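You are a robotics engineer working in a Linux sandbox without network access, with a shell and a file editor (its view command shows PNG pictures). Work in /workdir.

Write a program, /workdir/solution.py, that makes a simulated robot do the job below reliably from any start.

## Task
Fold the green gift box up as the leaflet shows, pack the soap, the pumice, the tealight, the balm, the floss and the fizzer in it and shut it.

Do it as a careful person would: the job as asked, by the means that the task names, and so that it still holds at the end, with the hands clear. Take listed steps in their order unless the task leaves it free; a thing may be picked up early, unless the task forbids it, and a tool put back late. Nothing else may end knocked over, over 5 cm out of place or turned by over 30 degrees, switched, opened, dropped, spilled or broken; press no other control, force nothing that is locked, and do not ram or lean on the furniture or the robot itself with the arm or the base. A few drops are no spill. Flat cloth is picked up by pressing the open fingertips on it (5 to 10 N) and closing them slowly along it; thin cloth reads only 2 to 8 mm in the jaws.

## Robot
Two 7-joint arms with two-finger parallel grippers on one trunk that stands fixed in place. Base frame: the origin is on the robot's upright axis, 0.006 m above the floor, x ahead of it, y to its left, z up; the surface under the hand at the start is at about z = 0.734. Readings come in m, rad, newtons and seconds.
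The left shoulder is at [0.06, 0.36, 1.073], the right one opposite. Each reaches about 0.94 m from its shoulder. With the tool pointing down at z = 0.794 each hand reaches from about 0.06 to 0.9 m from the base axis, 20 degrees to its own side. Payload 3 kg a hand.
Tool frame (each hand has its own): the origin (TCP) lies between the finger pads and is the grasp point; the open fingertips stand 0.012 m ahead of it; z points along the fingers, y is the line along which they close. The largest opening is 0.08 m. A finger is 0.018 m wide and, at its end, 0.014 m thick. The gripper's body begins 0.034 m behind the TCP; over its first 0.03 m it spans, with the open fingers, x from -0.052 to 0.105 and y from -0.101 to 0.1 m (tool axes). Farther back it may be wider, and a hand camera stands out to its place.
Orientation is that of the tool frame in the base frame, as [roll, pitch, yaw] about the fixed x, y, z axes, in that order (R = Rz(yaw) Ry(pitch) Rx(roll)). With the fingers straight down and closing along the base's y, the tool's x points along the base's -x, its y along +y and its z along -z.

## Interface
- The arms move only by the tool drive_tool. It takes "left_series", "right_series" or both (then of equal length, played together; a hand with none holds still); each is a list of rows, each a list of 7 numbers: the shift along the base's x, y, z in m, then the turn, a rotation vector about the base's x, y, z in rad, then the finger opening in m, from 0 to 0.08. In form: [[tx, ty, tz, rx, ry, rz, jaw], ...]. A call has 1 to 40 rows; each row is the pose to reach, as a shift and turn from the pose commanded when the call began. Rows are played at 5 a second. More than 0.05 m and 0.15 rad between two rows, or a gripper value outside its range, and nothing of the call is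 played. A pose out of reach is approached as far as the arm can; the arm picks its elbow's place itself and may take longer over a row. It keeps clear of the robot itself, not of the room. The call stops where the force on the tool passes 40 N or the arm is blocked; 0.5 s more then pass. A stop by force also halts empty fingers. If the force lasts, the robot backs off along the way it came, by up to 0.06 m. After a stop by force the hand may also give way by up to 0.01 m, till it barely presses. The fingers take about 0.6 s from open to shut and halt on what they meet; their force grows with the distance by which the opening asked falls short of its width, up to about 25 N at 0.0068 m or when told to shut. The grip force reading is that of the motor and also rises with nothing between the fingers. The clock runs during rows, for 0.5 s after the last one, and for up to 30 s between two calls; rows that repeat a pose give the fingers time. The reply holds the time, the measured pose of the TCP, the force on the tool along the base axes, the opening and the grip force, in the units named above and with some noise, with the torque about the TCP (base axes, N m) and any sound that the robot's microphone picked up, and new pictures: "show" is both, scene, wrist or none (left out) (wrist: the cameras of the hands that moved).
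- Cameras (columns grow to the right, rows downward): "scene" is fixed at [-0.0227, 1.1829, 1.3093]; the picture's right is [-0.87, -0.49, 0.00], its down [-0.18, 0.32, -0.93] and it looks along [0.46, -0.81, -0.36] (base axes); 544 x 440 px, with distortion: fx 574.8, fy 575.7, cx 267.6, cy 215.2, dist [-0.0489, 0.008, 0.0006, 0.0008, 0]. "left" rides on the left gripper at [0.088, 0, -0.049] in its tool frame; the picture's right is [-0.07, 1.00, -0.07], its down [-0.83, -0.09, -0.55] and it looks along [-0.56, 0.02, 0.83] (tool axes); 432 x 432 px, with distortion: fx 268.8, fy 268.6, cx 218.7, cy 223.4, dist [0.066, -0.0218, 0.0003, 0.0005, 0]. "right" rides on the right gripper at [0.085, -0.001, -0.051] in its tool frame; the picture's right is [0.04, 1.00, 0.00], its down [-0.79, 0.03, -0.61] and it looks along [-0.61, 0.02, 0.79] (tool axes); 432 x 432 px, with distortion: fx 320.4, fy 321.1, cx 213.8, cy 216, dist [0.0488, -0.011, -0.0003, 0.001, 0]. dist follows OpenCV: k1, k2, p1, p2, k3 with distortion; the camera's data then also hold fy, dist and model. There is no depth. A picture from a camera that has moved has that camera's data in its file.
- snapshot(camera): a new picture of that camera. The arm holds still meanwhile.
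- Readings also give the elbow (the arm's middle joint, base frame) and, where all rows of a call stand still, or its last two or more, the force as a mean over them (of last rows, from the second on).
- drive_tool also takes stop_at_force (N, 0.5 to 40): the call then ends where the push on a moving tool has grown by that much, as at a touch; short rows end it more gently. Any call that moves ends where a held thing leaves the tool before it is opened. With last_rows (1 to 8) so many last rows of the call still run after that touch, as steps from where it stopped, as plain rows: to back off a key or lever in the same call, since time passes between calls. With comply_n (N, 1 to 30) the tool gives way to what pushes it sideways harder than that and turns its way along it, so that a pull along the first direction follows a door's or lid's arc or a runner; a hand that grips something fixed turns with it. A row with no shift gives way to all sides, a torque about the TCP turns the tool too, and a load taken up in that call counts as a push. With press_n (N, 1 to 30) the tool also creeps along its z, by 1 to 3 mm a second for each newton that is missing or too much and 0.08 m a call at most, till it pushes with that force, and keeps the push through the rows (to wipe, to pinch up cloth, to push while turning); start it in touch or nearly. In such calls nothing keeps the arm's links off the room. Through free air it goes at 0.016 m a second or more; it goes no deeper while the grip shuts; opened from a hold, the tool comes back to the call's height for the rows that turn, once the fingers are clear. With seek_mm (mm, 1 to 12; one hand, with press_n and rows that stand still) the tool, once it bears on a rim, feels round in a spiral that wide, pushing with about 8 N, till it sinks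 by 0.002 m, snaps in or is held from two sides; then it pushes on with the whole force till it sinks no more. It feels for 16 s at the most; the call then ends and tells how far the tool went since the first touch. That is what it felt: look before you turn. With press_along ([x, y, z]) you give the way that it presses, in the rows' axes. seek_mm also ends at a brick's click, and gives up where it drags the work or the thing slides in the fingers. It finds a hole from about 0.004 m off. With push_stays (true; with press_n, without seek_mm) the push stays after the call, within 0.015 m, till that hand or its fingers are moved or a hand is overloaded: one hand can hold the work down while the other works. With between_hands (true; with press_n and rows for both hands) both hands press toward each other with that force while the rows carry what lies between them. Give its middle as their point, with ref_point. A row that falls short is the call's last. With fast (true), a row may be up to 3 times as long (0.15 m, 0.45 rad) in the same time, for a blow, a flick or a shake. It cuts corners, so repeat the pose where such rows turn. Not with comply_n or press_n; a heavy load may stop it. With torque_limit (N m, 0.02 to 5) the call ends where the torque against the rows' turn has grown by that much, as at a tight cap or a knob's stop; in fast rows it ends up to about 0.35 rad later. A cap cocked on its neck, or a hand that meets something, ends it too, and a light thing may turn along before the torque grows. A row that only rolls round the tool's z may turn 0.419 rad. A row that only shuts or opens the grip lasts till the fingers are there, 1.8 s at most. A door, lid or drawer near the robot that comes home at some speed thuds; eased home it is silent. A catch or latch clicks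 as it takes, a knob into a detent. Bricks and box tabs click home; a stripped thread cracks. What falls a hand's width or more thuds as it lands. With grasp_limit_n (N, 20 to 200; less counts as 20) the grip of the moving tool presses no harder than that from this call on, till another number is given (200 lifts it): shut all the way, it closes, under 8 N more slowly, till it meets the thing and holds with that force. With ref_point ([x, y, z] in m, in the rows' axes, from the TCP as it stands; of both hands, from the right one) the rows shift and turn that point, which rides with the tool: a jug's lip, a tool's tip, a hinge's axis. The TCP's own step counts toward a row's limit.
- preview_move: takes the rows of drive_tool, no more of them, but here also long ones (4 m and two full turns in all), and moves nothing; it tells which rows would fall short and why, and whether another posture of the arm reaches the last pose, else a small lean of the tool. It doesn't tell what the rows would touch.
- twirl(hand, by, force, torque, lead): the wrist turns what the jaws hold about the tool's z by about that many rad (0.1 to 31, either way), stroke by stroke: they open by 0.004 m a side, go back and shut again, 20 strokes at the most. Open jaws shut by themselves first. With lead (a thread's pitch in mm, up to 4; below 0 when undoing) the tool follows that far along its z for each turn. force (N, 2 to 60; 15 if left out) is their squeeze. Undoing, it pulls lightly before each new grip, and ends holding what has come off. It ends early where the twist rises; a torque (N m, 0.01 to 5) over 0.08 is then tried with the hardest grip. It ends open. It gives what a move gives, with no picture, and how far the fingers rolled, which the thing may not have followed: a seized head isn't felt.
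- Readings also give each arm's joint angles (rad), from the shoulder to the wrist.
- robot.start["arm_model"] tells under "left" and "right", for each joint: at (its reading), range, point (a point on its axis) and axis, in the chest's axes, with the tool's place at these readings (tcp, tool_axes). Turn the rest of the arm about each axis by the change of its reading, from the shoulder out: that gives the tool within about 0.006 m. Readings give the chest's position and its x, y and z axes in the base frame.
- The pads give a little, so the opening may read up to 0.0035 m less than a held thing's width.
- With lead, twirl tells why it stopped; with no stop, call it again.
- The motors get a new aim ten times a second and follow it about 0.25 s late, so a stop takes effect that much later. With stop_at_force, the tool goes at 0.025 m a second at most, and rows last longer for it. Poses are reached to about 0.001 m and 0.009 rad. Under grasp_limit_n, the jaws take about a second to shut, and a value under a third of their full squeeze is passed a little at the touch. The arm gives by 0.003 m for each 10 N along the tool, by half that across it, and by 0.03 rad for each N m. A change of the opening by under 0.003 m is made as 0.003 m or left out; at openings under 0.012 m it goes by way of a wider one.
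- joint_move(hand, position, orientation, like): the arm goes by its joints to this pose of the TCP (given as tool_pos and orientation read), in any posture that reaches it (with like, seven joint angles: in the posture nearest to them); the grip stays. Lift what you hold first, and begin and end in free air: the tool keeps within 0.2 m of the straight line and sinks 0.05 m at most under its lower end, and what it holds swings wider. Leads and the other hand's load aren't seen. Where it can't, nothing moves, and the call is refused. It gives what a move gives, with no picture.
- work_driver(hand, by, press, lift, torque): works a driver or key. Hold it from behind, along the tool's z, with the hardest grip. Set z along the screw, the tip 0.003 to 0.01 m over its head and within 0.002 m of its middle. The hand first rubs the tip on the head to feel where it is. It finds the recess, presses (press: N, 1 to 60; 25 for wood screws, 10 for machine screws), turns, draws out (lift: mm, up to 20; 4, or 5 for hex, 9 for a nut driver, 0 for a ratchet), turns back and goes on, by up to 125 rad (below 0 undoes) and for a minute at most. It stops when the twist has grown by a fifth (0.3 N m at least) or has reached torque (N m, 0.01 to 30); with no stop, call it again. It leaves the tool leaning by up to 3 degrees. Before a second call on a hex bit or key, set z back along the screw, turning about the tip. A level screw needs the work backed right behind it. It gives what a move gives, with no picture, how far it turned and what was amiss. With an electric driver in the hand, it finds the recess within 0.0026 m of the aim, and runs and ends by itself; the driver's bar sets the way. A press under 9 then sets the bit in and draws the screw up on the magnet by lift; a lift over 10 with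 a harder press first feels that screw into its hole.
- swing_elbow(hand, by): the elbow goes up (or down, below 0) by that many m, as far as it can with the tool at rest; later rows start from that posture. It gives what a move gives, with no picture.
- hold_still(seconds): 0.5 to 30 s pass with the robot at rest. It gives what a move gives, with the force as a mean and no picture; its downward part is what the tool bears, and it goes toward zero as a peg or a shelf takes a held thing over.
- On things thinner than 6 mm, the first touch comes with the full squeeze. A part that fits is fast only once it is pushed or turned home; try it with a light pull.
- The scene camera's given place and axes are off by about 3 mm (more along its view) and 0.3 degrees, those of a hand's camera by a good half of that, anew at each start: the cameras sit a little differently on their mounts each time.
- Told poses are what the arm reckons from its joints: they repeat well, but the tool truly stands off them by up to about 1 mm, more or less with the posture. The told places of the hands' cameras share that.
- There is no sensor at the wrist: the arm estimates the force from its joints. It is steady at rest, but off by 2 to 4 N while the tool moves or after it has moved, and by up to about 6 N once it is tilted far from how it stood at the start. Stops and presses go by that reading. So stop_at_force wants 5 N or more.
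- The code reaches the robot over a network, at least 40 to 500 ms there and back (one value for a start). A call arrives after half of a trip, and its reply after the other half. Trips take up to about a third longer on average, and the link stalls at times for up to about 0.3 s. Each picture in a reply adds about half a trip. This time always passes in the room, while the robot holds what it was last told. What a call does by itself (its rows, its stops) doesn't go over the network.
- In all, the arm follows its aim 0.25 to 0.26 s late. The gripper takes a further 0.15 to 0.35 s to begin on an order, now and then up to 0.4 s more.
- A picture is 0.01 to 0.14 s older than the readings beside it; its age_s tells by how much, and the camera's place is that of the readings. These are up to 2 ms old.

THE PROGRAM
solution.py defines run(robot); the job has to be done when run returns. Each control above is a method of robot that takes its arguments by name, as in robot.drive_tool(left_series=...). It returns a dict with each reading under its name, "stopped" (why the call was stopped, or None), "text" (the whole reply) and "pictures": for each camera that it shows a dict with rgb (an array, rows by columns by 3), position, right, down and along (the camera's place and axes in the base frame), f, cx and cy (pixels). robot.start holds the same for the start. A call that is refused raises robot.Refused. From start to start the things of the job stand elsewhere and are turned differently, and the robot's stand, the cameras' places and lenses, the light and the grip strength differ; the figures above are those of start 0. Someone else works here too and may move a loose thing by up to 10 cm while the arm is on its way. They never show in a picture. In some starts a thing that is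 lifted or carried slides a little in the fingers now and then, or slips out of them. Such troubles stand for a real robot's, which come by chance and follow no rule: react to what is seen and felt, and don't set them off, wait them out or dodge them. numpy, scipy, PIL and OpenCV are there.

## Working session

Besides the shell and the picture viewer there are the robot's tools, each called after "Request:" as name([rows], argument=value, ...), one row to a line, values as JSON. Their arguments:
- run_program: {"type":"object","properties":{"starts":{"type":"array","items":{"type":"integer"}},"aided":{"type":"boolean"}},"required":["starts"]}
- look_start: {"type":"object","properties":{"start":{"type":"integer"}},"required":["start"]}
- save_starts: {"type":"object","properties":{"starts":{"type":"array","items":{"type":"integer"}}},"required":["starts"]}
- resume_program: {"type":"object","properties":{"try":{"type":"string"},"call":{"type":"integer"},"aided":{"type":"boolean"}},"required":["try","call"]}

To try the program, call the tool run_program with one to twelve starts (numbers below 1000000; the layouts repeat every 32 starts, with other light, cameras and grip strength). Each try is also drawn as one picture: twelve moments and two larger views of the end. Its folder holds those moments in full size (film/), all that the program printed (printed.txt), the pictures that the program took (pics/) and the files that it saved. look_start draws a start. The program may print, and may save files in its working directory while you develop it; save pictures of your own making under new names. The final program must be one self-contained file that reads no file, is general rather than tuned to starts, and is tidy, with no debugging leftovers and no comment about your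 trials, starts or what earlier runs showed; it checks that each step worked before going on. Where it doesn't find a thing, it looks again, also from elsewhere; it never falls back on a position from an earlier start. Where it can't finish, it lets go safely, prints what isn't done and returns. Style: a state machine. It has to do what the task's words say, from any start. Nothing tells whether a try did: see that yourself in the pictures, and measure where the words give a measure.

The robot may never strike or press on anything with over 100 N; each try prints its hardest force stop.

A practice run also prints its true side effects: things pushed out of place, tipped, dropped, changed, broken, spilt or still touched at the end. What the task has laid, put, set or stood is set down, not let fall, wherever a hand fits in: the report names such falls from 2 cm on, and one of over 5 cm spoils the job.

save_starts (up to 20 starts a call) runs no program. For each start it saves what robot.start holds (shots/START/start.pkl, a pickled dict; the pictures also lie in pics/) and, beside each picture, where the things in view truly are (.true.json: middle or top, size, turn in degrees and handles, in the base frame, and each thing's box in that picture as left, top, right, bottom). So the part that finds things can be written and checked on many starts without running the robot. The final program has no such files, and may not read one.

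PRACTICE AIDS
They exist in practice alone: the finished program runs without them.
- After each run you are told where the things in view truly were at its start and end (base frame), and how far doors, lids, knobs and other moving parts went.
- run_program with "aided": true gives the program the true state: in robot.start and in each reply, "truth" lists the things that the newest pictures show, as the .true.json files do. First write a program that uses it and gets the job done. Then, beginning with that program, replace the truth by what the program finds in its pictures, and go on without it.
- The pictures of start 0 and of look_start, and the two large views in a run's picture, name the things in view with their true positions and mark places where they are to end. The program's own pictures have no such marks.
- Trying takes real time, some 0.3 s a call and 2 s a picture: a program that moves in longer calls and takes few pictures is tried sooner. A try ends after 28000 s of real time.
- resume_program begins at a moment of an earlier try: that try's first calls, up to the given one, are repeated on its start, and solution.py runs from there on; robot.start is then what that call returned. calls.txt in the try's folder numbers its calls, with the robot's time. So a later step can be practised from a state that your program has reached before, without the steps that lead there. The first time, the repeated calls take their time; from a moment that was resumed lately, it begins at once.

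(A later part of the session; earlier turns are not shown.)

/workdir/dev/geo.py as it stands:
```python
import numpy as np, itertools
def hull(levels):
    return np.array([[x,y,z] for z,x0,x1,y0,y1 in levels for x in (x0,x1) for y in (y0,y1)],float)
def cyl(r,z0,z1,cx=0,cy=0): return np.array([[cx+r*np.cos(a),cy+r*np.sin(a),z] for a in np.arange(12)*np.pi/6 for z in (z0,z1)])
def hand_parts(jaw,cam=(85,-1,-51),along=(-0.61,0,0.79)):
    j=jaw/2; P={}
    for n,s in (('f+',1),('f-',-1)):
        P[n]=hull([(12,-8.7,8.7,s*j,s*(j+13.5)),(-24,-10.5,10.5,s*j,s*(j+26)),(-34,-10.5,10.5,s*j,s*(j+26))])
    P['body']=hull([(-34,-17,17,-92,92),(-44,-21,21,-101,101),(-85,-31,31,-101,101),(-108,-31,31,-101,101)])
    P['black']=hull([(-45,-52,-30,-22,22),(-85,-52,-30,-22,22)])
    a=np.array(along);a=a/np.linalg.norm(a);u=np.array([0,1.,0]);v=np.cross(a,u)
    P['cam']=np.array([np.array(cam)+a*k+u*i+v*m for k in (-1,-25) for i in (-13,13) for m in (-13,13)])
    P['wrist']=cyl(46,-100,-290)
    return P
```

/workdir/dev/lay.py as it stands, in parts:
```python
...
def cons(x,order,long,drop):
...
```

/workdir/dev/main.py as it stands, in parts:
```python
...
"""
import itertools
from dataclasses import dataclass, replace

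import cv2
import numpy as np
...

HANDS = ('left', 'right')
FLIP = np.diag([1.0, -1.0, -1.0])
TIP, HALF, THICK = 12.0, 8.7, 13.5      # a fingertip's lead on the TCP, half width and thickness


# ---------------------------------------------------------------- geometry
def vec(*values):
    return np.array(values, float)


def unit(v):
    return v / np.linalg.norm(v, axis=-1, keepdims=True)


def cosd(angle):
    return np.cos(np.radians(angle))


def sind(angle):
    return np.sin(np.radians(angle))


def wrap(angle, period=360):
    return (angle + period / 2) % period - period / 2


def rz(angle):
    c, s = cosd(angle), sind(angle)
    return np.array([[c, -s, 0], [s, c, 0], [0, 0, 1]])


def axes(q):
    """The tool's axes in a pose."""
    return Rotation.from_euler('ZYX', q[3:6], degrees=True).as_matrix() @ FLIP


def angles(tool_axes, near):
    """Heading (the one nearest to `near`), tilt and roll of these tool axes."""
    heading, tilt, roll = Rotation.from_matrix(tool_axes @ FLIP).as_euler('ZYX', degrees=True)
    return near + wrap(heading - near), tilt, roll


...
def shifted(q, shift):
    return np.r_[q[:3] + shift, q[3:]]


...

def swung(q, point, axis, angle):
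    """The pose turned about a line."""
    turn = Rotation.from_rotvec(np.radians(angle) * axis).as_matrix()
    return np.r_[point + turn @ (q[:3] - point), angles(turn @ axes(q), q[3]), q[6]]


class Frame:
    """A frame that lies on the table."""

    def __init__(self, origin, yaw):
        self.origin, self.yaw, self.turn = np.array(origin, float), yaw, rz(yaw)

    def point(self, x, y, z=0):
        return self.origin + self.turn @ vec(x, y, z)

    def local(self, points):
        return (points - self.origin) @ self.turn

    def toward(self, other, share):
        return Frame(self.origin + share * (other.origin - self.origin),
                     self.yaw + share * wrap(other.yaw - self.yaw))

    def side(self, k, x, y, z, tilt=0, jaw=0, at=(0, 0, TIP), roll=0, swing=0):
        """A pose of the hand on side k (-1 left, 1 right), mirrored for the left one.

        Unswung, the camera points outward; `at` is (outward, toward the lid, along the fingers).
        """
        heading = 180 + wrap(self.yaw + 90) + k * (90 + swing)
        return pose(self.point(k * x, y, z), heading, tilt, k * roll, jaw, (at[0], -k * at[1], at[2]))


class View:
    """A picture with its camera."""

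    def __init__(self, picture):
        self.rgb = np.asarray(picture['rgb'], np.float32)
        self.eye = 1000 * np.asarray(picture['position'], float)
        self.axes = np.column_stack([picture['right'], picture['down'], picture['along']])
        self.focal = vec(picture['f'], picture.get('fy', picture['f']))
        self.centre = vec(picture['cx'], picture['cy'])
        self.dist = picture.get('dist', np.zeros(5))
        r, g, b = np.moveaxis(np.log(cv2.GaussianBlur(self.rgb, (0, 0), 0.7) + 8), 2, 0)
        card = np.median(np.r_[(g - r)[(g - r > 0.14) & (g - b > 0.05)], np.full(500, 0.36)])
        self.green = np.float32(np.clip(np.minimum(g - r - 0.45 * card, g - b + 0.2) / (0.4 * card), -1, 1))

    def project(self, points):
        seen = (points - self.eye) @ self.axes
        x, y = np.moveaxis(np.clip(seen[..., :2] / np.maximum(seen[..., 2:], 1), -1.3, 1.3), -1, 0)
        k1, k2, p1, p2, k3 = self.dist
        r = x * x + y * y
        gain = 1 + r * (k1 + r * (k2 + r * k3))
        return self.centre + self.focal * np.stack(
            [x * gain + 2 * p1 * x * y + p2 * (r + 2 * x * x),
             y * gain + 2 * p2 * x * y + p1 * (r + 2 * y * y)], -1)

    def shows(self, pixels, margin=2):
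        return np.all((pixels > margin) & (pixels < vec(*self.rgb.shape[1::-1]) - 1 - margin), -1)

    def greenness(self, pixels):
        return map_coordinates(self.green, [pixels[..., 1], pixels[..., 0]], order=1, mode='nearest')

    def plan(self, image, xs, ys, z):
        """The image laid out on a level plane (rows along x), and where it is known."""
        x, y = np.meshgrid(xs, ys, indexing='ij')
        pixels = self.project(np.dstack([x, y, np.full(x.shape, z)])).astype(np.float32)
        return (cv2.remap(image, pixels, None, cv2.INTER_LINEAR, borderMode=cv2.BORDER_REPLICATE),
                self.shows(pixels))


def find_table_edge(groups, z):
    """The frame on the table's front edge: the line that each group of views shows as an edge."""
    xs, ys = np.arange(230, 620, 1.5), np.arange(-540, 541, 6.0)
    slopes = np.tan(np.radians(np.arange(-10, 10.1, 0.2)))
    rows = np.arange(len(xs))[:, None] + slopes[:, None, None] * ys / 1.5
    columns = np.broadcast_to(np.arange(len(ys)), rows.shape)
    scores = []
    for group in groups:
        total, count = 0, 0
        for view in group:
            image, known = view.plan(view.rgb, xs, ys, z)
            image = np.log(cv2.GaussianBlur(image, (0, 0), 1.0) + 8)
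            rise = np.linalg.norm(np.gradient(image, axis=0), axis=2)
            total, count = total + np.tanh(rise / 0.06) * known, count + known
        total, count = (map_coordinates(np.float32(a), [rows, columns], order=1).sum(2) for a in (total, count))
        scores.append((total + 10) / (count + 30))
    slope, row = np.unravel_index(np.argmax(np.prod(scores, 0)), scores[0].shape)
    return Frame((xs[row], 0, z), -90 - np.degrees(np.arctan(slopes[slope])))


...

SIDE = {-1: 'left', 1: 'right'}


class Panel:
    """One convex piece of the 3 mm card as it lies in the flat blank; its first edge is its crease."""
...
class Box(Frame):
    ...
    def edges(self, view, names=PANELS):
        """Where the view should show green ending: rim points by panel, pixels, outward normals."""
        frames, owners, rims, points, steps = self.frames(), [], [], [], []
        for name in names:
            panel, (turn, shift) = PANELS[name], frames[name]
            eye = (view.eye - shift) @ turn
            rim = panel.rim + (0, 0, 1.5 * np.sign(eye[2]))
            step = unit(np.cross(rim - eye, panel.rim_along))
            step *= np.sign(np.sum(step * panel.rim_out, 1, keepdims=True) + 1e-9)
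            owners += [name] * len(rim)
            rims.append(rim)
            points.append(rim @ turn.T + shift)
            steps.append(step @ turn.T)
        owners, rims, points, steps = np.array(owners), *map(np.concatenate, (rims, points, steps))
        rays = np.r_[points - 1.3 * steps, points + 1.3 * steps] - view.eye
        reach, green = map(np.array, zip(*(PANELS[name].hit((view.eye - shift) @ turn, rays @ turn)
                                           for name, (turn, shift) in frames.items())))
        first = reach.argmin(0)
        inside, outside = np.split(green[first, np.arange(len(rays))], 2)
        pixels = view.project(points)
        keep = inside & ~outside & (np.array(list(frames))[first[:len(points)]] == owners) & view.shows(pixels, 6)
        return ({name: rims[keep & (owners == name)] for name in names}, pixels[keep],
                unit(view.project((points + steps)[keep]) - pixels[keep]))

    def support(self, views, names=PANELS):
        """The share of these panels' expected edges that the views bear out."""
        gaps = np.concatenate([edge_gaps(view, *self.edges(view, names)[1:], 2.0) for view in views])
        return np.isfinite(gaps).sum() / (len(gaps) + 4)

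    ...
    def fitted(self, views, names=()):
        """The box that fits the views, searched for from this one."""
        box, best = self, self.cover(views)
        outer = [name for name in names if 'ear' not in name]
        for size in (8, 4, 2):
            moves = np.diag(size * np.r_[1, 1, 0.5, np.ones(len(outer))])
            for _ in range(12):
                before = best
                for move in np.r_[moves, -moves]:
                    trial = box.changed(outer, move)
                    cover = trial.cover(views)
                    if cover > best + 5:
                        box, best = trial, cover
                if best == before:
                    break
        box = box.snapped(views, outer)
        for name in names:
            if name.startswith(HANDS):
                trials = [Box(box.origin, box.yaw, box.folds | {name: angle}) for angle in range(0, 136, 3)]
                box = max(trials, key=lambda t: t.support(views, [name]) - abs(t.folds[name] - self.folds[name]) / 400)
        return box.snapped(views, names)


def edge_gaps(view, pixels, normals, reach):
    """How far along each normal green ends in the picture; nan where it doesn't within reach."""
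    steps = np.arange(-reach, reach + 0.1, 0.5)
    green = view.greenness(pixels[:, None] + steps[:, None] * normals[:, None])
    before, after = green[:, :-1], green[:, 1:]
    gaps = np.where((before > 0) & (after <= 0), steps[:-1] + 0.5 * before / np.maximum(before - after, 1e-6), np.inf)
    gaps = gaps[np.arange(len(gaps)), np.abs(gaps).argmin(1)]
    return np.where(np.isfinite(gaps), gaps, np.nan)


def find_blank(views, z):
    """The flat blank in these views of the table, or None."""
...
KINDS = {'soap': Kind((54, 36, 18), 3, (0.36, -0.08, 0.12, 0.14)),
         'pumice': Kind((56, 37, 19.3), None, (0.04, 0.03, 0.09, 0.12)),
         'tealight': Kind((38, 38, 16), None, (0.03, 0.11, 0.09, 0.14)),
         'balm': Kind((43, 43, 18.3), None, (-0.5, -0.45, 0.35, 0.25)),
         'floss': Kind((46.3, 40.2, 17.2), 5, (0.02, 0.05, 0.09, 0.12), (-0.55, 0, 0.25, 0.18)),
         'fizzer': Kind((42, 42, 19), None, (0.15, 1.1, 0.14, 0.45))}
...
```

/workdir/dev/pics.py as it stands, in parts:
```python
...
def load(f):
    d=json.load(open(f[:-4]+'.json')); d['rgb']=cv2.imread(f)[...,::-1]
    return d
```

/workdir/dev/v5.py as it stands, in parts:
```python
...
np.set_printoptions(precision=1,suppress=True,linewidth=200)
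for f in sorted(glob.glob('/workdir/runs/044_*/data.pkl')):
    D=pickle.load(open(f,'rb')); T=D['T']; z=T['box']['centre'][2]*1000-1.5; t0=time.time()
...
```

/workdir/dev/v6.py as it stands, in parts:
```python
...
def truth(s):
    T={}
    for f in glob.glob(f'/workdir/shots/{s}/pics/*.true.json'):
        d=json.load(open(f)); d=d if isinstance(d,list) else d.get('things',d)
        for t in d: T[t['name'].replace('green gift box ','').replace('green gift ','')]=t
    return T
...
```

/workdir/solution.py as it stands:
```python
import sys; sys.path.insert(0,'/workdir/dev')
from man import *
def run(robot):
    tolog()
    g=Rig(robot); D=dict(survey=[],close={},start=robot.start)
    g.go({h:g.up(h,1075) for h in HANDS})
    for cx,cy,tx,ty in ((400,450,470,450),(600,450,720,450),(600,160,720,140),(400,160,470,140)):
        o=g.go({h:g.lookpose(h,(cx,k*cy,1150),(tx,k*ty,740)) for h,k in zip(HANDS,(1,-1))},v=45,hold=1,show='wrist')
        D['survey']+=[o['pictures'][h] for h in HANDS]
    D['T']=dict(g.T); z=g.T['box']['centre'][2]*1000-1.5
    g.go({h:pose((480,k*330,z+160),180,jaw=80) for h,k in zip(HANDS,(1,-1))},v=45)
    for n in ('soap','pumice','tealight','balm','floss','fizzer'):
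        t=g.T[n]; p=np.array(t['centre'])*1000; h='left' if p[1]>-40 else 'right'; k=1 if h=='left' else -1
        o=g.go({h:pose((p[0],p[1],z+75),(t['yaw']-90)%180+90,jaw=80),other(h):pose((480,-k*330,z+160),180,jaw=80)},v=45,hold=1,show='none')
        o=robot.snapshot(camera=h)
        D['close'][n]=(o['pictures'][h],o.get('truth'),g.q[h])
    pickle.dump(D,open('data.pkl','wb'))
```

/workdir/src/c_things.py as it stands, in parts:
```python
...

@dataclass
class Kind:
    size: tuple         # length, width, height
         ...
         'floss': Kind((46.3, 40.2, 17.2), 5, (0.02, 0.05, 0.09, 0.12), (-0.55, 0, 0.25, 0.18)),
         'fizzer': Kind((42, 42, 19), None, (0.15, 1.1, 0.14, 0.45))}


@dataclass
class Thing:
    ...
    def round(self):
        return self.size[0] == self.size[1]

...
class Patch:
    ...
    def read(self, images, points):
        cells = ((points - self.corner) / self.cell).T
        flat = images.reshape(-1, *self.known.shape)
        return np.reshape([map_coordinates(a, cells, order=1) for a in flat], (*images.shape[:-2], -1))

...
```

View /tmp/m.png

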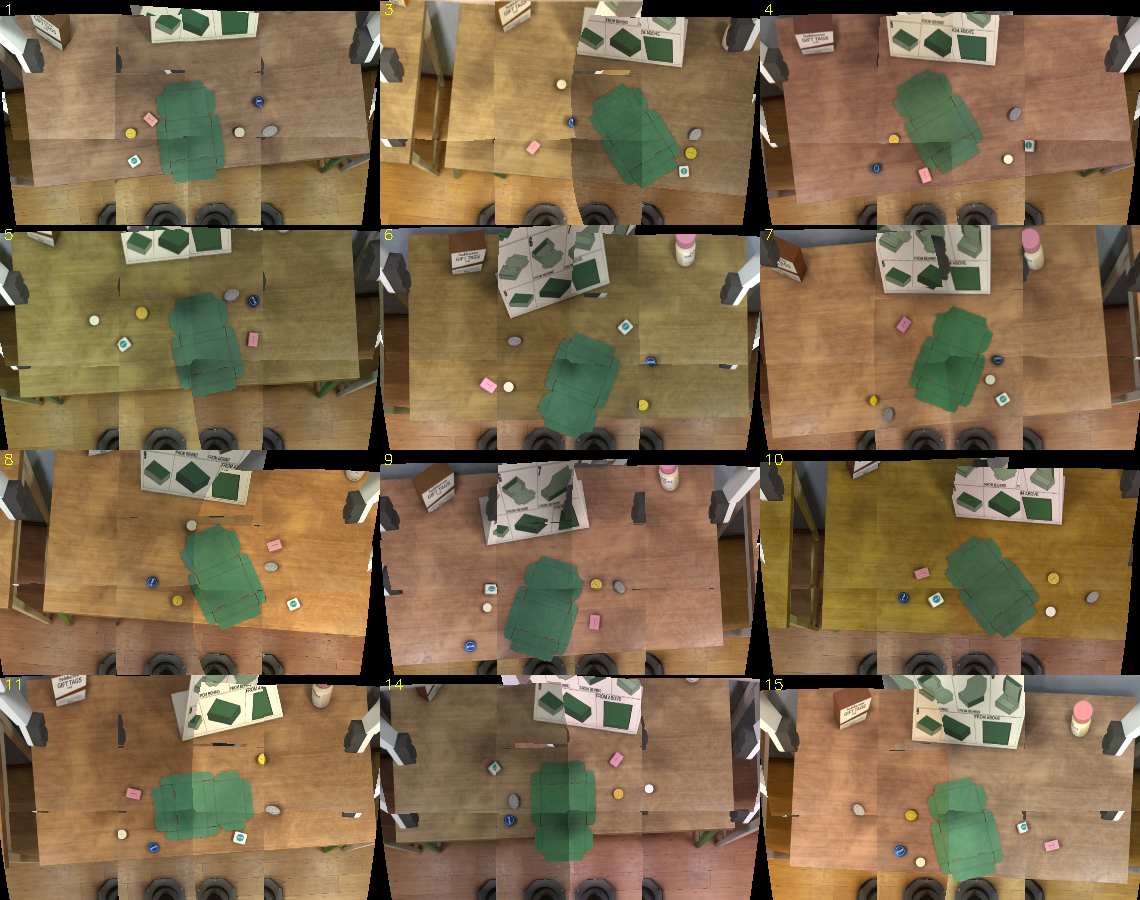

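```bash
cd /workdir/dev && sed -n '/def hand_parts/,/^def [a-z]*(/p' geo.py | head -30; cat lay.py; python - <<'E'
from v6 import *
import pickle
for f in sorted(glob.glob('/workdir/runs/044_*/data.pkl')):
    D=pickle.load(open(f,'rb')); s=int(f.split('/')[3][9:]); T0=truth(s)
    for n in list(KINDS)+['box']:
        ps=[T0[n]['centre'],D['T'][n]['centre']]+[t['centre'] for m in KINDS for t in D['close'][m][1] or [] if t['name'].replace('green gift ','')==n]
        if np.ptp(ps,axis=0).max()>0.003: print(s,n,ps)
print(D['start']['arm_model']['left'] if 0 else '', [k for k in D['start']])
E
grep -h "stop_at_force" ../runs/*/solution.py | head -5; grep -h STOPPED ../runs/*/log.txt | sort | uniq | head
```

```text
def hand_parts(jaw,cam=(85,-1,-51),along=(-0.61,0,0.79)):
    j=jaw/2; P={}
    for n,s in (('f+',1),('f-',-1)):
        P[n]=hull([(12,-8.7,8.7,s*j,s*(j+13.5)),(-24,-10.5,10.5,s*j,s*(j+26)),(-34,-10.5,10.5,s*j,s*(j+26))])
    P['body']=hull([(-34,-17,17,-92,92),(-44,-21,21,-101,101),(-85,-31,31,-101,101),(-108,-31,31,-101,101)])
    P['black']=hull([(-45,-52,-30,-22,22),(-85,-52,-30,-22,22)])
    a=np.array(along);a=a/np.linalg.norm(a);u=np.array([0,1.,0]);v=np.cross(a,u)
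    P['cam']=np.array([np.array(cam)+a*k+u*i+v*m for k in (-1,-25) for i in (-13,13) for m in (-13,13)])
    P['wrist']=cyl(46,-100,-290)
    return P
import numpy as np, sys, time, pickle
from scipy.optimize import minimize
TH=np.arange(72)*2*np.pi/72; U=np.c_[np.cos(TH),np.sin(TH)]
IT={'soap':(28.5,19,5),'pumice':(29.5,19.7,-1),'floss':(24.6,21.2,6),'tealight':(20,20,20),'balm':(22.6,22.6,22.6),'fizzer':(22,22,22)}
def sup(c,a,A,B,r):
    u,v=np.cos(TH-a),np.sin(TH-a)
    return U@c+(np.hypot(A*u,B*v) if r<0 else (A-r)*np.abs(u)+(B-r)*np.abs(v)+r)
def dist(p,q): return np.max(-(p+np.roll(q,36)))
EARS=[sup(np.array([k*70,75.]),0,24,15.5,0) for k in (-1,1)]
def cons(x,order,long,drop):
    S=[];F=[];out=[]
    for i,n in enumerate(order):
        c,a=x[3*i:3*i+2],x[3*i+2]; A,B,r=IT[n]; s=sup(c,a,A,B,r)
        ga,w=(a,A) if n in long else (a+np.pi/2,B); d=np.array([np.cos(ga),np.sin(ga)])
        out+=[85-s[0],85-s[36],52.3-s[54],59.5-s[18]]
        for k in (-1,1):
            lo=sup(c+k*d*(w+8),ga,8,9,2); hi=sup(c+k*d*(w+11),ga,11,10,2)
            out+=[89-hi[0],89-hi[36],55.5-hi[54],74-lo[18]]+[dist(hi,e) for e in EARS]
            if i<6-drop: out+=[dist(lo,t) for t in S]
        out+=[dist(s,t) for t in S]; S.append(s)
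    return np.array(out)-x[-1]
if __name__=='__main__':
    drop=int(sys.argv[1]); rng=np.random.default_rng(); t=time.time(); res=[]
    while time.time()-t<float(sys.argv[2]):
        if res and rng.random()<0.6:
            _,order,long,x=res[rng.integers(min(len(res),8))]; order=list(order); x=x.copy(); i,j=rng.choice(6,2,replace=False)
            m=rng.integers(3)
            if m<2: order[i],order[j]=order[j],order[i]
            if m==1: x[3*i:3*i+3],x[3*j:3*j+3]=x[3*j:3*j+3].copy(),x[3*i:3*i+3].copy()
            x[3*i+2]+=rng.integers(4)*np.pi/4
        else:
            order=list(rng.permutation(list(IT))); long=[n for n in ('soap','floss') if rng.random()<0.4]
            P=rng.permutation([(-58,4),(58,4),(-28,-28),(28,-28),(-28,35),(28,35)] if rng.random()<.5 else [(-50,-25),(0,-25),(50,-25),(-50,30),(0,30),(50,30)])
            x=np.r_[np.c_[P,rng.integers(4,size=6)*np.pi/4+.02].ravel(),-10]
        sc=np.r_[np.tile([1,1,.04],6),1]
        r=minimize(lambda y:-y[-1]*10,x/sc,jac=lambda y:-10*np.eye(19)[-1],constraints=dict(type='ineq',fun=lambda y:cons(y*sc,order,long,drop)),method='SLSQP',options=dict(maxiter=30))
        x=r.x*sc; x[-1]=0; x[-1]=cons(x,order,long,drop).min(); res.append((x[-1],[str(o) for o in order],long,x)); res.sort(key=lambda r:-r[0])
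    print('drop',drop,len(res))
    for r in res[:3]: print(round(r[0],1),r[2],[(n,*np.round(r[3][3*i:3*i+2]).astype(int).tolist(),int(np.degrees(r[3][3*i+2]+(0 if n in r[2] else np.pi/2))%180)) for i,n in enumerate(r[1])])
 ['stopped', 'text', 'time', 'left_tool_pos', 'left_orientation', 'left_wrist_force', 'left_ft_torque', 'left_width', 'left_finger_force', 'left_joint angles', 'left_elbow', 'right_tool_pos', 'right_orientation', 'right_wrist_force', 'right_ft_torque', 'right_width', 'right_finger_force', 'right_joint angles', 'right_elbow', 'chest position', 'chest axes', 'truth', 'pictures', 'arm_model']
   STOPPED 11 stopped in row 3 (right hand): the force on the tool passed its limit at 40 N (the readings are from after the stop); the commanded pose is now the measured one
   STOPPED 13 stopped in row 5 (right hand): the force on the tool passed its limit at 40 N (the readings are from after the stop); the commanded pose is now the measured one
   STOPPED 13 stopped in row 6 (left hand): the force on the tool passed its limit at 43 N (the readings are from after the stop); the commanded pose is now the measured one
   STOPPED 18 stopped in row 10 (left hand): the force on the tool passed its limit at 52 N (the readings are from after the stop); the commanded pose is now the measured one
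   STOPPED 19 stopped in row 2 (left hand): the force on the tool passed its limit at 40 N (the readings are from after the stop); the commanded pose is now the measured one
   STOPPED 2 stopped in row 13 (left hand): the force on the tool passed its limit at 55 N (the readings are from after the stop); the commanded pose is now the measured one
   STOPPED 46 stopped in row 3 (left hand): the force on the tool passed its limit at 42 N (the readings are from after the stop); the commanded pose is now the measured one
   STOPPED 7 stopped in row 3 (right hand): the force on the tool passed its limit at 40 N (the readings are from after the stop); the commanded pose is now the measured one
   STOPPED stopped in row 2 (right hand): the force on the tool passed its limit at 43 N (the readings are from after the stop); the commanded pose is now the measured one
   STOPPED stopped in row 3 (left hand): the force on the tool passed its limit at 40 N (the readings are from after the stop); the commanded pose is now the measured one
```

```bash
cd /workdir/dev && cat > lay2.py <<'E'
from lay import *
order=['soap','pumice','tealight','balm','floss','fizzer']
rng=np.random.default_rng(); t=time.time(); res=[]
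while time.time()-t<420:
    if len(res)>40 and rng.random()<0.6:
        _,long,x=res[rng.integers(min(len(res),10))]; x=x.copy(); i,j=rng.choice(6,2,replace=False)
        if rng.random()<.6: x[3*i:3*i+2],x[3*j:3*j+2]=x[3*j:3*j+2].copy(),x[3*i:3*i+2].copy()
        x[3*i+2]+=rng.integers(4)*np.pi/4
        if rng.random()<.3: long=[n for n in ('soap','floss') if rng.random()<0.4]
    else:
        long=[n for n in ('soap','floss') if rng.random()<0.4]
        P=rng.permutation([(-58,4),(58,4),(-28,-28),(28,-28),(-28,35),(28,35)] if rng.random()<.5 else [(-50,-25),(0,-25),(50,-25),(-50,30),(0,30),(50,30)])
        x=np.r_[np.c_[P,rng.integers(4,size=6)*np.pi/4+.02].ravel(),-10]
    sc=np.r_[np.tile([1,1,.04],6),1]
    r=minimize(lambda y:-y[-1]*10,x/sc,jac=lambda y:-10*np.eye(19)[-1],constraints=dict(type='ineq',fun=lambda y:cons(y*sc,order,long,0)),method='SLSQP',options=dict(maxiter=30))
    x=r.x*sc; x[-1]=0; x[-1]=cons(x,order,long,0).min()
    if all(abs(x[-1]-q[0])>.02 for q in res[:10]): res.append((x[-1],long,x)); res.sort(key=lambda r:-r[0])
print(len(res))
for r in res[:3]: print(round(r[0],1),r[1],[(n,*np.round(r[2][3*i:3*i+2]).astype(int).tolist(),int(np.degrees(r[2][3*i+2]+(0 if n in r[1] else np.pi/2))%180)) for i,n in enumerate(order)])
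E
OMP_NUM_THREADS=1 nohup python lay2.py > /tmp/lay2a.txt 2>&1 &
cd /workdir/dev; OMP_NUM_THREADS=1 nohup python lay2.py > /tmp/lay2b.txt 2>&1 &
sleep 1; cd /workdir; cat runs/004_start0/solution.py | head -40;  cat runs/005_start2/solution.py; head -12 runs/005_start2/log.txt | cut -c1-200
```

```text
import sys; sys.path.insert(0,'/workdir/dev')
from lib0 import *
def run(robot):
    g=Rig(robot)
    g.go(left=g.lookpose('left',[0.86,0.26,1.04],[1.06,0.25,0.94]),show='wrist',hold=2)
    g.go(left=(V(0.55,0.35,1.0),DOWN,0.08))
    # side pictures of the right fingers
    c=V(0.55,0.0,0.95)
    for yaw,jaw in ((0,0.0),(-90,0.0),(-90,0.03)):
        g.go(right=(c,rz(yaw)@DOWN,jaw))
        o=g.go(left=g.lookpose('left',[0.55,0.17,0.93],c+V(0,0,-0.0),down=(1,0,0)),show='wrist',hold=3)
        pickle.dump(o,open(f'f{yaw}_{jaw}.pkl','wb')); g.rep('pic')
        g.go(left=(g.P['left']+V(0,0.12,0),g.R['left'],0.08))
    g.go(left=(V(0.55,0.4,1.0),DOWN,0.08))
    p=V(0.62,-0.33,0.733)
    g.go(right=(p+V(0,0,0.1),DOWN,0.0))
    for name,R in [('0',DOWN)]+[(f'x{a}',rx(a)@DOWN) for a in (10,20,28,-20)]+[(f'y{a}',ry(a)@DOWN) for a in (10,20,30,40,-10,-20)]+[('0',DOWN)]:
        pts=np.array([[x,y,0.012] for x in(-.009,.009) for y in (-.009,.009)])
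        low=-(pts@R.T)[:,2].min()
        g.go(right=(p+V(0,0,0.035),R,0.0),hold=2); g.rep(name+' air',['right'])
        for dz in (0.001,-0.001,-0.003,-0.005):
            g.go(right=(p+V(0,0,low+dz),R,0.0),v=0.004,hold=2)
            P,Rm=g.meas('right')
            g.rep(f'{name} z {P[2]:.4f} rot {np.degrees(Rot.from_matrix(Rm@DOWN.T).as_rotvec()).round(2)}',['right'])
        g.go(right=(p+V(0,0,0.035),R,0.0))
    print(g.o['text'])
import sys; sys.path.insert(0,'/workdir/dev')
from lib0 import *
def run(robot):
    tolog()
    g=Rig(robot); t=g.T['box']; B=Box(t['centre'],t['yaw'],t['foot_top_z'][0])
    g.go(left=B.pose(-150,0,150,180),right=B.pose(100,0,150,0,20))
    zl=touch(g,'left',B.pose(-150,0,0,180))*1000; print('zl',zl)
    g.go(left=B.pose(-150,0,zl+0.6,180))
    zr=touch(g,'right',B.pose(50,0,3,0,20,pt=(8.7,0,12)))*1000; print('zr',zr)
    g.go(right=B.pose(50,0,3+zr-5,0,20,pt=(8.7,0,12)))
    def L(d,h): return B.pose(-91.5-d,0,zl+h,180,pt=(-8.7,0,12))
    for d in (41,39,38,37):
        g.go(left=L(d,0.6),v=0.004,hold=2); g.rep(f'd{d}')
    for a in (5,10,20,30,45):
        g.go(left=L(37*np.cos(np.radians(a)),0.6+37*np.sin(np.radians(a))),v=0.003,hold=1,show='wrist'); g.rep(f'a{a}')
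    g.go(left=L(45,20),v=0.005,hold=1,show='wrist'); g.rep('rel')
    g.go(left=L(45,3),v=0.005)
    for d,h in ((20,15),(2,25),(-10,25),(-20,22)):
        g.go(left=[L(36,4),L(d,h)],v=0.003,hold=1,show='wrist'); g.rep(f'push {d}')
        g.go(left=[L(45,h),L(45,3)],v=0.005,hold=1,show='wrist'); g.rep('rel')
    g.go(left=[L(45,3)],v=0.005,hold=30,show='both'); g.rep('wait')
zl 0.39999999999995595
zr 0.24811330363572193
d41  | l err [-0.7  0.4  0.1] F [ 0.6  0.4 -0.1] w 0.0 | r err [0.7 0.  4.9] F [-2.5 -0.8 10.6] w 0.0 {} ([0.565, -0.05, 0.744], -91.0, 0)
d39  | l err [-0.2  0.6  0.2] F [-0.5  0.   0.3] w 0.0 | r err [0.7 0.  4.9] F [-2.3 -0.9 10.6] w 0.0 {} ([0.565, -0.05, 0.744], -91.0, 0)
d38  | l err [-0.   0.3  0.5] F [-0.9  0.4  0.1] w 0.0 | r err [0.7 0.  4.9] F [-2.3 -0.9 10.8] w 0.0 {} ([0.565, -0.05, 0.744], -91.0, 0)
d37  | l err [-0.3  0.6  0.3] F [-1.2  0.8 -0.6] w 0.0 | r err [0.7 0.  4.9] F [-2.3 -0.6 10.7] w 0.0 {} ([0.565, -0.05, 0.744], -91.0, 0)
a5  | l err [-0.3  0.4  0.4] F [ 0.7 -0.3 -1.4] w 0.0 | r err [0.7 0.  4.9] F [-2.3 -0.8 10.5] w 0.0 {} ([0.565, -0.05, 0.744], -91.0, 0)
a10  | l err [-0.3  0.1 -0.2] F [ 1.2 -0.5 -2.1] w 0.0 | r err [0.7 0.  4.9] F [-2.3 -0.7 10.7] w 0.0 {} ([0.565, -0.05, 0.744], -91.0, 0)
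a20  | l err [-0.6  0.2 -0.2] F [ 0.6  0.2 -1.8] w 0.0 | r err [0.8 0.  4.9] F [-2.4 -1.  10.7] w 0.0 {} ([0.565, -0.05, 0.744], -91.0, 0)
a30  | l err [-0.1  0.2  0. ] F [ 0.8  0.1 -1.2] w 0.0 | r err [0.8 0.  4.9] F [-2.3 -0.9 10.9] w 0.0 {} ([0.565, -0.05, 0.744], -91.0, 0)
a45  | l err [-0.2  0.6  0.3] F [-1.2  0.7 -1.8] w 0.0 | r err [0.8 0.  4.9] F [-2.2 -0.7 11. ] w 0.0 {} ([0.565, -0.05, 0.744], -91.0, 0)
rel  | l err [-0.2 -0.2 -0.1] F [ 0.8 -1.3  0.5] w 0.0 | r err [0.8 0.  4.9] F [-2.2 -0.8 10.6] w 0.0 {} ([0.565, -0.05, 0.744], -91.0, 0)
```

```bash
cd /workdir && python - <<'E'
s=open('src/a_geometry.py').read()
s=s.replace("""import itertools
from dataclasses import dataclass, replace
""","""import itertools
from collections import Counter
from dataclasses import dataclass, replace
""")
s=s.replace("""HANDS = ('left', 'right')
""","""SIDE = {-1: 'left', 1: 'right'}
""")
s=s.replace("""# a fingertip's lead on the TCP, half width and thickness
""","""# a fingertip's lead on the TCP, half width and thickness
REACH = 780                             # how far from its shoulder an upright hand works
""")
s=s.replace('''def swung(''','''def raised(q, z):
    return shifted(q, (0, 0, max(z - q[2], 0)))


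def swung(''')
s=s.replace('''class Frame:''','''def from_shoulder(k, point):
    return np.r_[point[:2] - (60, -360 * k), 0]


def leaned(k, q):
    """The pose, leaned toward the shoulder about its fingertips as far as the reach needs."""
    way = from_shoulder(k, q[:3] - 207 * axes(q)[:, 2])
    lean = np.degrees(np.arcsin(np.clip((np.linalg.norm(way) - REACH) / 219, 0, 0.65)))
    return swung(q, q[:3] + TIP * axes(q)[:, 2], unit(np.cross(way, (0, 0, 1))), lean)


def finger(q, sign, rise=0):
    """The corners of one finger, that far up from its tip."""
    corners = [(x, sign * (q[6] / 2 + y), TIP - rise) for x in (-HALF, HALF) for y in (0, THICK + 0.35 * rise)]
    return q[:3] + np.array(corners) @ axes(q).T


class Frame:''')
a=s.index("    def __init__(self, picture):"); b=s.index("    def project(")
s=s[:a]+'''    def __init__(self, picture, hand):
        self.eye = 1000 * np.asarray(picture['position'], float)
        self.axes = np.column_stack([picture['right'], picture['down'], picture['along']])
        self.focal = vec(picture['f'], picture.get('fy', picture['f']))
        self.centre = vec(picture['cx'], picture['cy'])
        self.dist = picture.get('dist', np.zeros(5))
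        r, g, b = np.moveaxis(np.log(cv2.GaussianBlur(np.float32(picture['rgb']), (0, 0), 0.7) + 10), 2, 0)
        self.colour = np.dstack([(r + g) / 2, r - g, g - b])
        self.clear = np.ones(r.shape, np.uint8)
        for sign in (-1, 1):
            outline = self.project(np.r_[finger(hand, sign, -2), finger(hand, sign, 45)])
            cv2.fillConvexPoly(self.clear, cv2.convexHull(np.int32(outline)), 0)
        self.clear = cv2.erode(self.clear, np.ones((13, 13)), borderValue=0)
        card = np.median(np.r_[(g - r)[(g - r > 0.14) & (g - b > 0.05)], np.full(500, 0.36)])
        self.green = np.float32(np.clip(np.minimum(g - r - 0.45 * card, g - b + 0.2) / (0.4 * card), -1, 1) * self.clear)

'''+s[b:]
s=s.replace('"""A picture with its camera."""','"""A picture from a hand\'s camera, less the part that its fingers hide."""')
a=s.index("    def shows("); b=s.index("    def plan(")
s=s[:a]+'''    def shows(self, pixels):
        return read(self.clear, pixels, order=0) > 0

'''+s[b:]
s=s.replace('''class View:''','''def read(image, pixels, order=1):
    return map_coordinates(image, [pixels[..., 1], pixels[..., 0]], order=order, mode='nearest')


class View:''')
s=s.replace('''            image, known = view.plan(view.rgb, xs, ys, z)
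            image = np.log(cv2.GaussianBlur(image, (0, 0), 1.0) + 8)
            rise = np.linalg.norm(np.gradient(image, axis=0), axis=2)
            total, count = total + np.tanh(rise / 0.06) * known, count + known
''','''            image, known = view.plan(view.colour, xs, ys, z)
            rise = np.linalg.norm(np.gradient(cv2.GaussianBlur(image, (0, 0), 0.8), axis=0) * WEIGHTS, axis=2)
            total, count = total + np.tanh(rise / 0.04) * known, count + known
''')
s=s.replace("an upright hand works\n","an upright hand works\nWEIGHTS = (1, 2.5, 1.5)                 # how much brightness, red to green and green to blue count in an edge\n")
open('src/a_geometry.py','w').write(s)

s=open('src/b_box.py').read()
s=s.replace("SIDE = {-1: 'left', 1: 'right'}\n\n\n","").replace("view.shows(pixels, 6)","view.shows(pixels)").replace("view.greenness(","read(view.green, ")
s=s.replace("name.startswith(HANDS)","name.startswith(('left', 'right'))").replace("range(0, 136, 3)","range(-48 if 'ear' in name else 0, 136, 3)")
open('src/b_box.py','w').write(s)

s=open('src/c_things.py').read()
s=s[:s.index("@dataclass\nclass Thing")]+'''FACES = ((0, 1, 2), (0, 2, 1), (1, 2, 0))   # which sizes lie along, across and upright: flat, on edge, on end


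@dataclass
class Thing:
    name: str
    place: np.ndarray   # the middle of its foot
    yaw: float = 0.0    # the direction of its length
    scale: float = 1.0
    face: tuple = FACES[0]
    score: float = 0.0

    @property
    def size(self):
        return np.take(KINDS[self.name].size, self.face) * vec(self.scale, self.scale, 1)

    @property
    def flat(self):
        return self.face == FACES[0]

    @property
    def round(self):
        return self.size[0] == self.size[1]

    def outline(self, count=48):
        """Evenly spread points round its foot, and the normals there."""
        half, corner = self.size[:2] / 2, KINDS[self.name].corner if self.flat else 3
        turn = np.arange(1, 362, 2)
        ring = np.c_[cosd(turn), sind(turn)]
        ring = ring * half if corner is None else np.sign(ring) * (half - corner) + corner * ring
        way = np.r_[0, np.cumsum(np.linalg.norm(np.diff(ring, axis=0), axis=1))]
        marks = (np.arange(count) + 0.5) * way[-1] / count
        before, after = (np.column_stack([np.interp(marks + by, way, values) for values in ring.T]) @ rz(self.yaw).T[:2]
                         for by in (-0.3, 0.3))
        return self.place + (before + after) / 2, np.cross(unit(after - before), (0, 0, 1))

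    def distance(self, points):
        """How far the points lie outside of it, seen from above."""
        ring, normals = self.outline(24)
        return np.max(points @ normals.T - np.sum(ring * normals, 1), -1)

    def contrast(self, view):
        """How well the view shows the outline of its top and the near side of its foot."""
        ring, normals = self.outline()
        near = np.clip(3 * np.sum(unit(view.eye - ring) * normals, 1), 0, 0.7)
        points, normals = np.r_[ring + (0, 0, self.size[2]), ring], np.r_[normals, normals]
        inner, outer = view.project(points - normals), view.project(points + normals)
        rise = np.column_stack([read(image, inner) - read(image, outer) for image in np.moveaxis(view.colour, 2, 0)])
        sharp = np.tanh(np.linalg.norm(rise * WEIGHTS, axis=1) / 0.5) * view.shows(outer)
        return np.mean(sharp * np.r_[np.ones(len(ring)), near])

    def snapped(self, views):
        """The thing moved onto the sharpest outline close by."""
        def moved(by):
            return replace(self, place=self.place + (*by[:2], 0), yaw=self.yaw + 3 * by[2],
                           scale=np.clip(1 + 0.03 * by[3], 0.9, 1.1))

        def misfit(by):
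            return -sum(moved(by).contrast(view) for view in views)

        start = min(itertools.product(range(-6, 7, 2), range(-6, 7, 2), [0], (-1.2, 1.2)), key=misfit)
        options = {'initial_simplex': start + np.eye(5, 4, -1), 'xatol': 0.05, 'fatol': 1e-3}
        return moved(minimize(misfit, start, method='Nelder-Mead', options=options).x)


class Patch:
    """A square of a view, laid out at the height of a thing's top."""

    def __init__(self, view, middle, reach, height=18, cell=2.0):
        xs, ys = (np.arange(at - reach, at + reach, cell) for at in middle[:2])
        self.places = np.dstack([*np.meshgrid(xs, ys, indexing='ij'), np.full((len(xs), len(ys)), middle[2])])
        self.cell, self.pad = cell, int(40 / cell)
        image, self.known = view.plan(view.colour, xs, ys, middle[2] + height)
        self.colour = cv2.GaussianBlur(image, (0, 0), 0.8)
        dx, dy = np.gradient(self.colour * np.float32(WEIGHTS), cell, axis=(0, 1))
        rises = [np.linalg.norm(dx * cosd(angle) + dy * sind(angle), axis=2) for angle in range(0, 180, 15)]
        self.sharp = [self.padded(np.tanh(np.maximum(across - along, 0) / 0.05))
                      for across, along in zip(rises, rises[6:] + rises[:6])]

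    def padded(self, image):
        return np.pad(np.float32(image * self.known), self.pad)

    def mean(self, images, offsets):
        """For each cell, the mean of the images at these offsets from it."""
        cells = np.round(offsets[:, :2] / self.cell).astype(int) + self.pad
        rows, columns = self.known.shape
        return sum(image[i:i + rows, j:j + columns] for image, (i, j) in zip(images, cells)) / len(cells)

    def tint(self, hue):
        """How well each cell has this colour, from 0 to 1."""
        stray = np.sum(((self.colour[..., 1:] - hue[:2]) / hue[2:]) ** 2, 2)
        return self.padded(1 / (1 + (stray / 2.5) ** 2))

    def search(self, name, allowed, face=None):
        """The best match among the allowed cells: lying flat and in its colours, or else by this face's outline."""
        kind = KINDS[name]
        best = model = Thing(name, np.zeros(3), face=face or FACES[0])
        rim, core = self.tint(kind.rim), self.tint(kind.core or kind.rim)
        for yaw, scale in itertools.product([0] if model.round else range(0, 180, 10), (0.95, 1.01, 1.07)):
            ring, normals = replace(model, yaw=yaw, scale=scale).outline(32)
            turns = np.round(np.degrees(np.arctan2(normals[:, 1], normals[:, 0])) / 15).astype(int) % 12
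            score = self.mean([self.sharp[turn] for turn in turns], ring) * allowed
            if face is None:
                score *= self.mean([rim] * 16, 0.82 * ring[::2]) * self.mean([core] * 8, 0.4 * ring[::4])
            cell = np.unravel_index(score.argmax(), score.shape)
            if score[cell] > best.score:
                best = replace(model, place=self.places[cell], yaw=yaw, score=score[cell])
        return best


def find_things(patches, is_allowed):
    """The things that these patches show, by name; a place goes to the thing that matches it best."""
    allowed, found = [is_allowed(patch.places) for patch in patches], {}

    def search(name):
        return max((patch.search(name, cells) for patch, cells in zip(patches, allowed)), key=lambda t: t.score)

    matches = [search(name) for name in KINDS]
    while matches and (best := max(matches, key=lambda t: t.score)).score > 0.35:
        found[best.name] = best
        allowed = [cells & (np.linalg.norm(patch.places - best.place, axis=2) > 30) for patch, cells in zip(patches, allowed)]
        matches = [t if np.linalg.norm(t.place - best.place) > 30 else search(t.name) for t in matches if t is not best]
    return found


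'''
s=s.replace("0.14, 0.45))}\n\n\nFACES","0.14, 0.45))}\nFACES")
open('src/c_things.py','w').write(s)
E
dev/mk; cd dev; cat > pics.py <<'E'
from main import *
import json,glob,pickle,time
np.set_printoptions(precision=1,suppress=True,linewidth=200)
def load(f):
    d=json.load(open(f[:-4]+'.json')); d['rgb']=cv2.imread(f)[...,::-1]
    return d
def handof(p,start):
    h=min(('left','right'),key=lambda h:abs(start['pictures'][h]['f']-p['f'])+abs(start['pictures'][h]['cx']-p['cx'])); p0=start['pictures'][h]
    C=lambda p:np.column_stack([p['right'],p['down'],p['along']]); R0=Rotation.from_euler('xyz',start[h+'_orientation']).as_matrix(); D=C(p)@C(p0).T
    return np.r_[1000*(np.array(p['position'])+D@(np.array(start[h+'_tool_pos'])-p0['position'])),angles(D@R0,180),80]
E
cat > v5.py <<'E'
from pics import *
ER={n:[] for n in KINDS}
for f in sorted(glob.glob('/workdir/runs/044_*/data.pkl')):
    D=pickle.load(open(f,'rb')); T=D['T']; z=T['box']['centre'][2]*1000-1.5; t0=time.time()
    V=[View(p,handof(p,D['start'])) for p in D['survey']]; E=find_table_edge([V[:2]+V[6:],V[2:6]],z); B=find_blank(V,z)
    ok=lambda P:(E.local(P)[...,1]>0)&(E.local(P)[...,1]<520)
    F=find_things([Patch(v,v.eye+v.axes[:,2]*(z-v.eye[2])/v.axes[2,2],300) for v in V],ok); out=''
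    for n in KINDS:
        p=np.array(T[n]['centre'])*1000; pic,_,q=D['close'][n]; v=View(pic,q)
        g=find_things([Patch(v,F[n].place,130)],ok)[n].snapped([v]); e=((g.place-p)@rz(q[3]))[:2]
        ER[n].append([*e,0 if g.round else wrap(g.yaw-T[n]['yaw'],180),*(g.size-np.array(T[n]['size'])*1000)])
        out+=f' {n[:3]} {F[n].score:.2f} {g.score:.2f} {e}'
    print(f.split('/')[3][9:],E.origin[0],round(E.yaw,1),round(B.support(V),2),out,round(time.time()-t0))
for n in ER: print(n,np.mean(ER[n],0),np.std(ER[n],0))
E
python v5.py; cat /tmp/lay2?.txt
```

```text
1 467.0 -84.0 0.79  soa 0.53 0.51 [ 3.2 -0.6] pum 0.86 0.84 [2.1 0.9] tea 0.97 0.97 [ 0.1 -0.1] bal 0.83 0.88 [ 2.4 -0.1] flo 0.86 0.63 [4.3 0.1] fiz 0.90 0.86 [0.1 2.6] 6
10 414.5 -92.0 0.87  soa 0.89 0.91 [0.5 1.5] pum 0.97 0.96 [0.8 0.7] tea 1.00 1.00 [0.1 0. ] bal 0.89 0.96 [-0.4  0.5] flo 0.94 0.82 [2.1 0.8] fiz 0.88 0.82 [0.4 0.3] 6
11 431.0 -86.0 0.79  soa 0.92 0.94 [-0.6  1.7] pum 0.95 0.93 [2.6 0.9] tea 0.99 0.98 [-2.4  1.2] bal 0.82 0.94 [0.6 0.8] flo 0.90 0.90 [2.8 0.7] fiz 0.96 0.98 [ 2.1 -0. ] 6
14 512.0 -87.4 0.8  soa 0.82 0.83 [ 1.8 -1.1] pum 0.92 0.95 [5.5 0.3] tea 0.92 0.77 [-0.2 -0.6] bal 0.84 0.82 [ 2.6 -0.1] flo 0.87 0.90 [ 3.9 -0.4] fiz 0.62 0.64 [ 1.2 -0.7] 6
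15 353.0 -93.0 0.85  soa 0.85 0.87 [ 2.7 -2.5] pum 0.78 0.78 [1.3 0.5] tea 0.88 0.44 [0.1 0.7] bal 0.80 0.86 [-0.   0.3] flo 0.82 0.71 [ 4.7 -0. ] fiz 1.00 1.00 [0.4 0.6] 6
4 410.0 -82.8 0.84  soa 0.90 0.83 [3.2 0.2] pum 0.94 0.95 [0.8 0.1] tea 0.99 0.98 [-0.6  0.9] bal 0.80 0.73 [2.9 0.4] flo 0.95 0.66 [1.8 0.2] fiz 0.84 0.87 [3.3 0.5] 5
6 374.0 -89.4 0.8  soa 0.92 0.91 [ 1.  -0.7] pum 0.96 0.93 [ 1.3 -0.1] tea 0.99 0.99 [1. 0.] bal 0.79 0.86 [ 1.7 -1.9] flo 0.88 0.73 [ 4.2 -1.7] fiz 0.98 0.97 [ 3.  -1.3] 6
7 360.5 -85.0 0.84  soa 0.86 0.85 [-0.3  0.2] pum 0.92 0.98 [3.4 0. ] tea 0.97 0.97 [0.1 1.4] bal 0.66 0.74 [0.8 1.7] flo 0.88 0.87 [5.9 1.9] fiz 0.94 0.78 [0.4 0.5] 6
9 332.0 -86.6 0.87  soa 0.83 0.79 [ 3.  -1.4] pum 0.94 0.95 [ 3.7 -1.5] tea 0.94 0.88 [0.2 0.8] bal 0.84 0.88 [2.4 1.2] flo 0.92 0.92 [3.8 0. ] fiz 0.76 0.76 [ 3.2 -1.7] 5
soap [ 1.6 -0.3  0.1 -1.5 -1.1 -0.1] [1.4 1.3 0.4 1.6 1.1 0.7]
pumice [ 2.4  0.2 -0.5 -2.5 -1.7  0.6] [1.5 0.7 0.6 1.2 0.9 0.9]
tealight [-0.2  0.5  0.  -0.9 -0.9  0.1] [0.9 0.6 0.  0.7 0.7 0.7]
balm [ 1.4  0.3  0.  -2.3 -2.3  0.5] [1.1 1.  0.  1.  1.  0.8]
floss [ 3.7  0.2 -0.1 -0.8 -0.9  0.3] [1.2 0.9 0.5 1.5 1.4 0.7]
fizzer [ 1.6  0.1  0.  -1.6 -1.6  0.4] [1.3 1.2 0.  0.6 0.6 0.7]
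```

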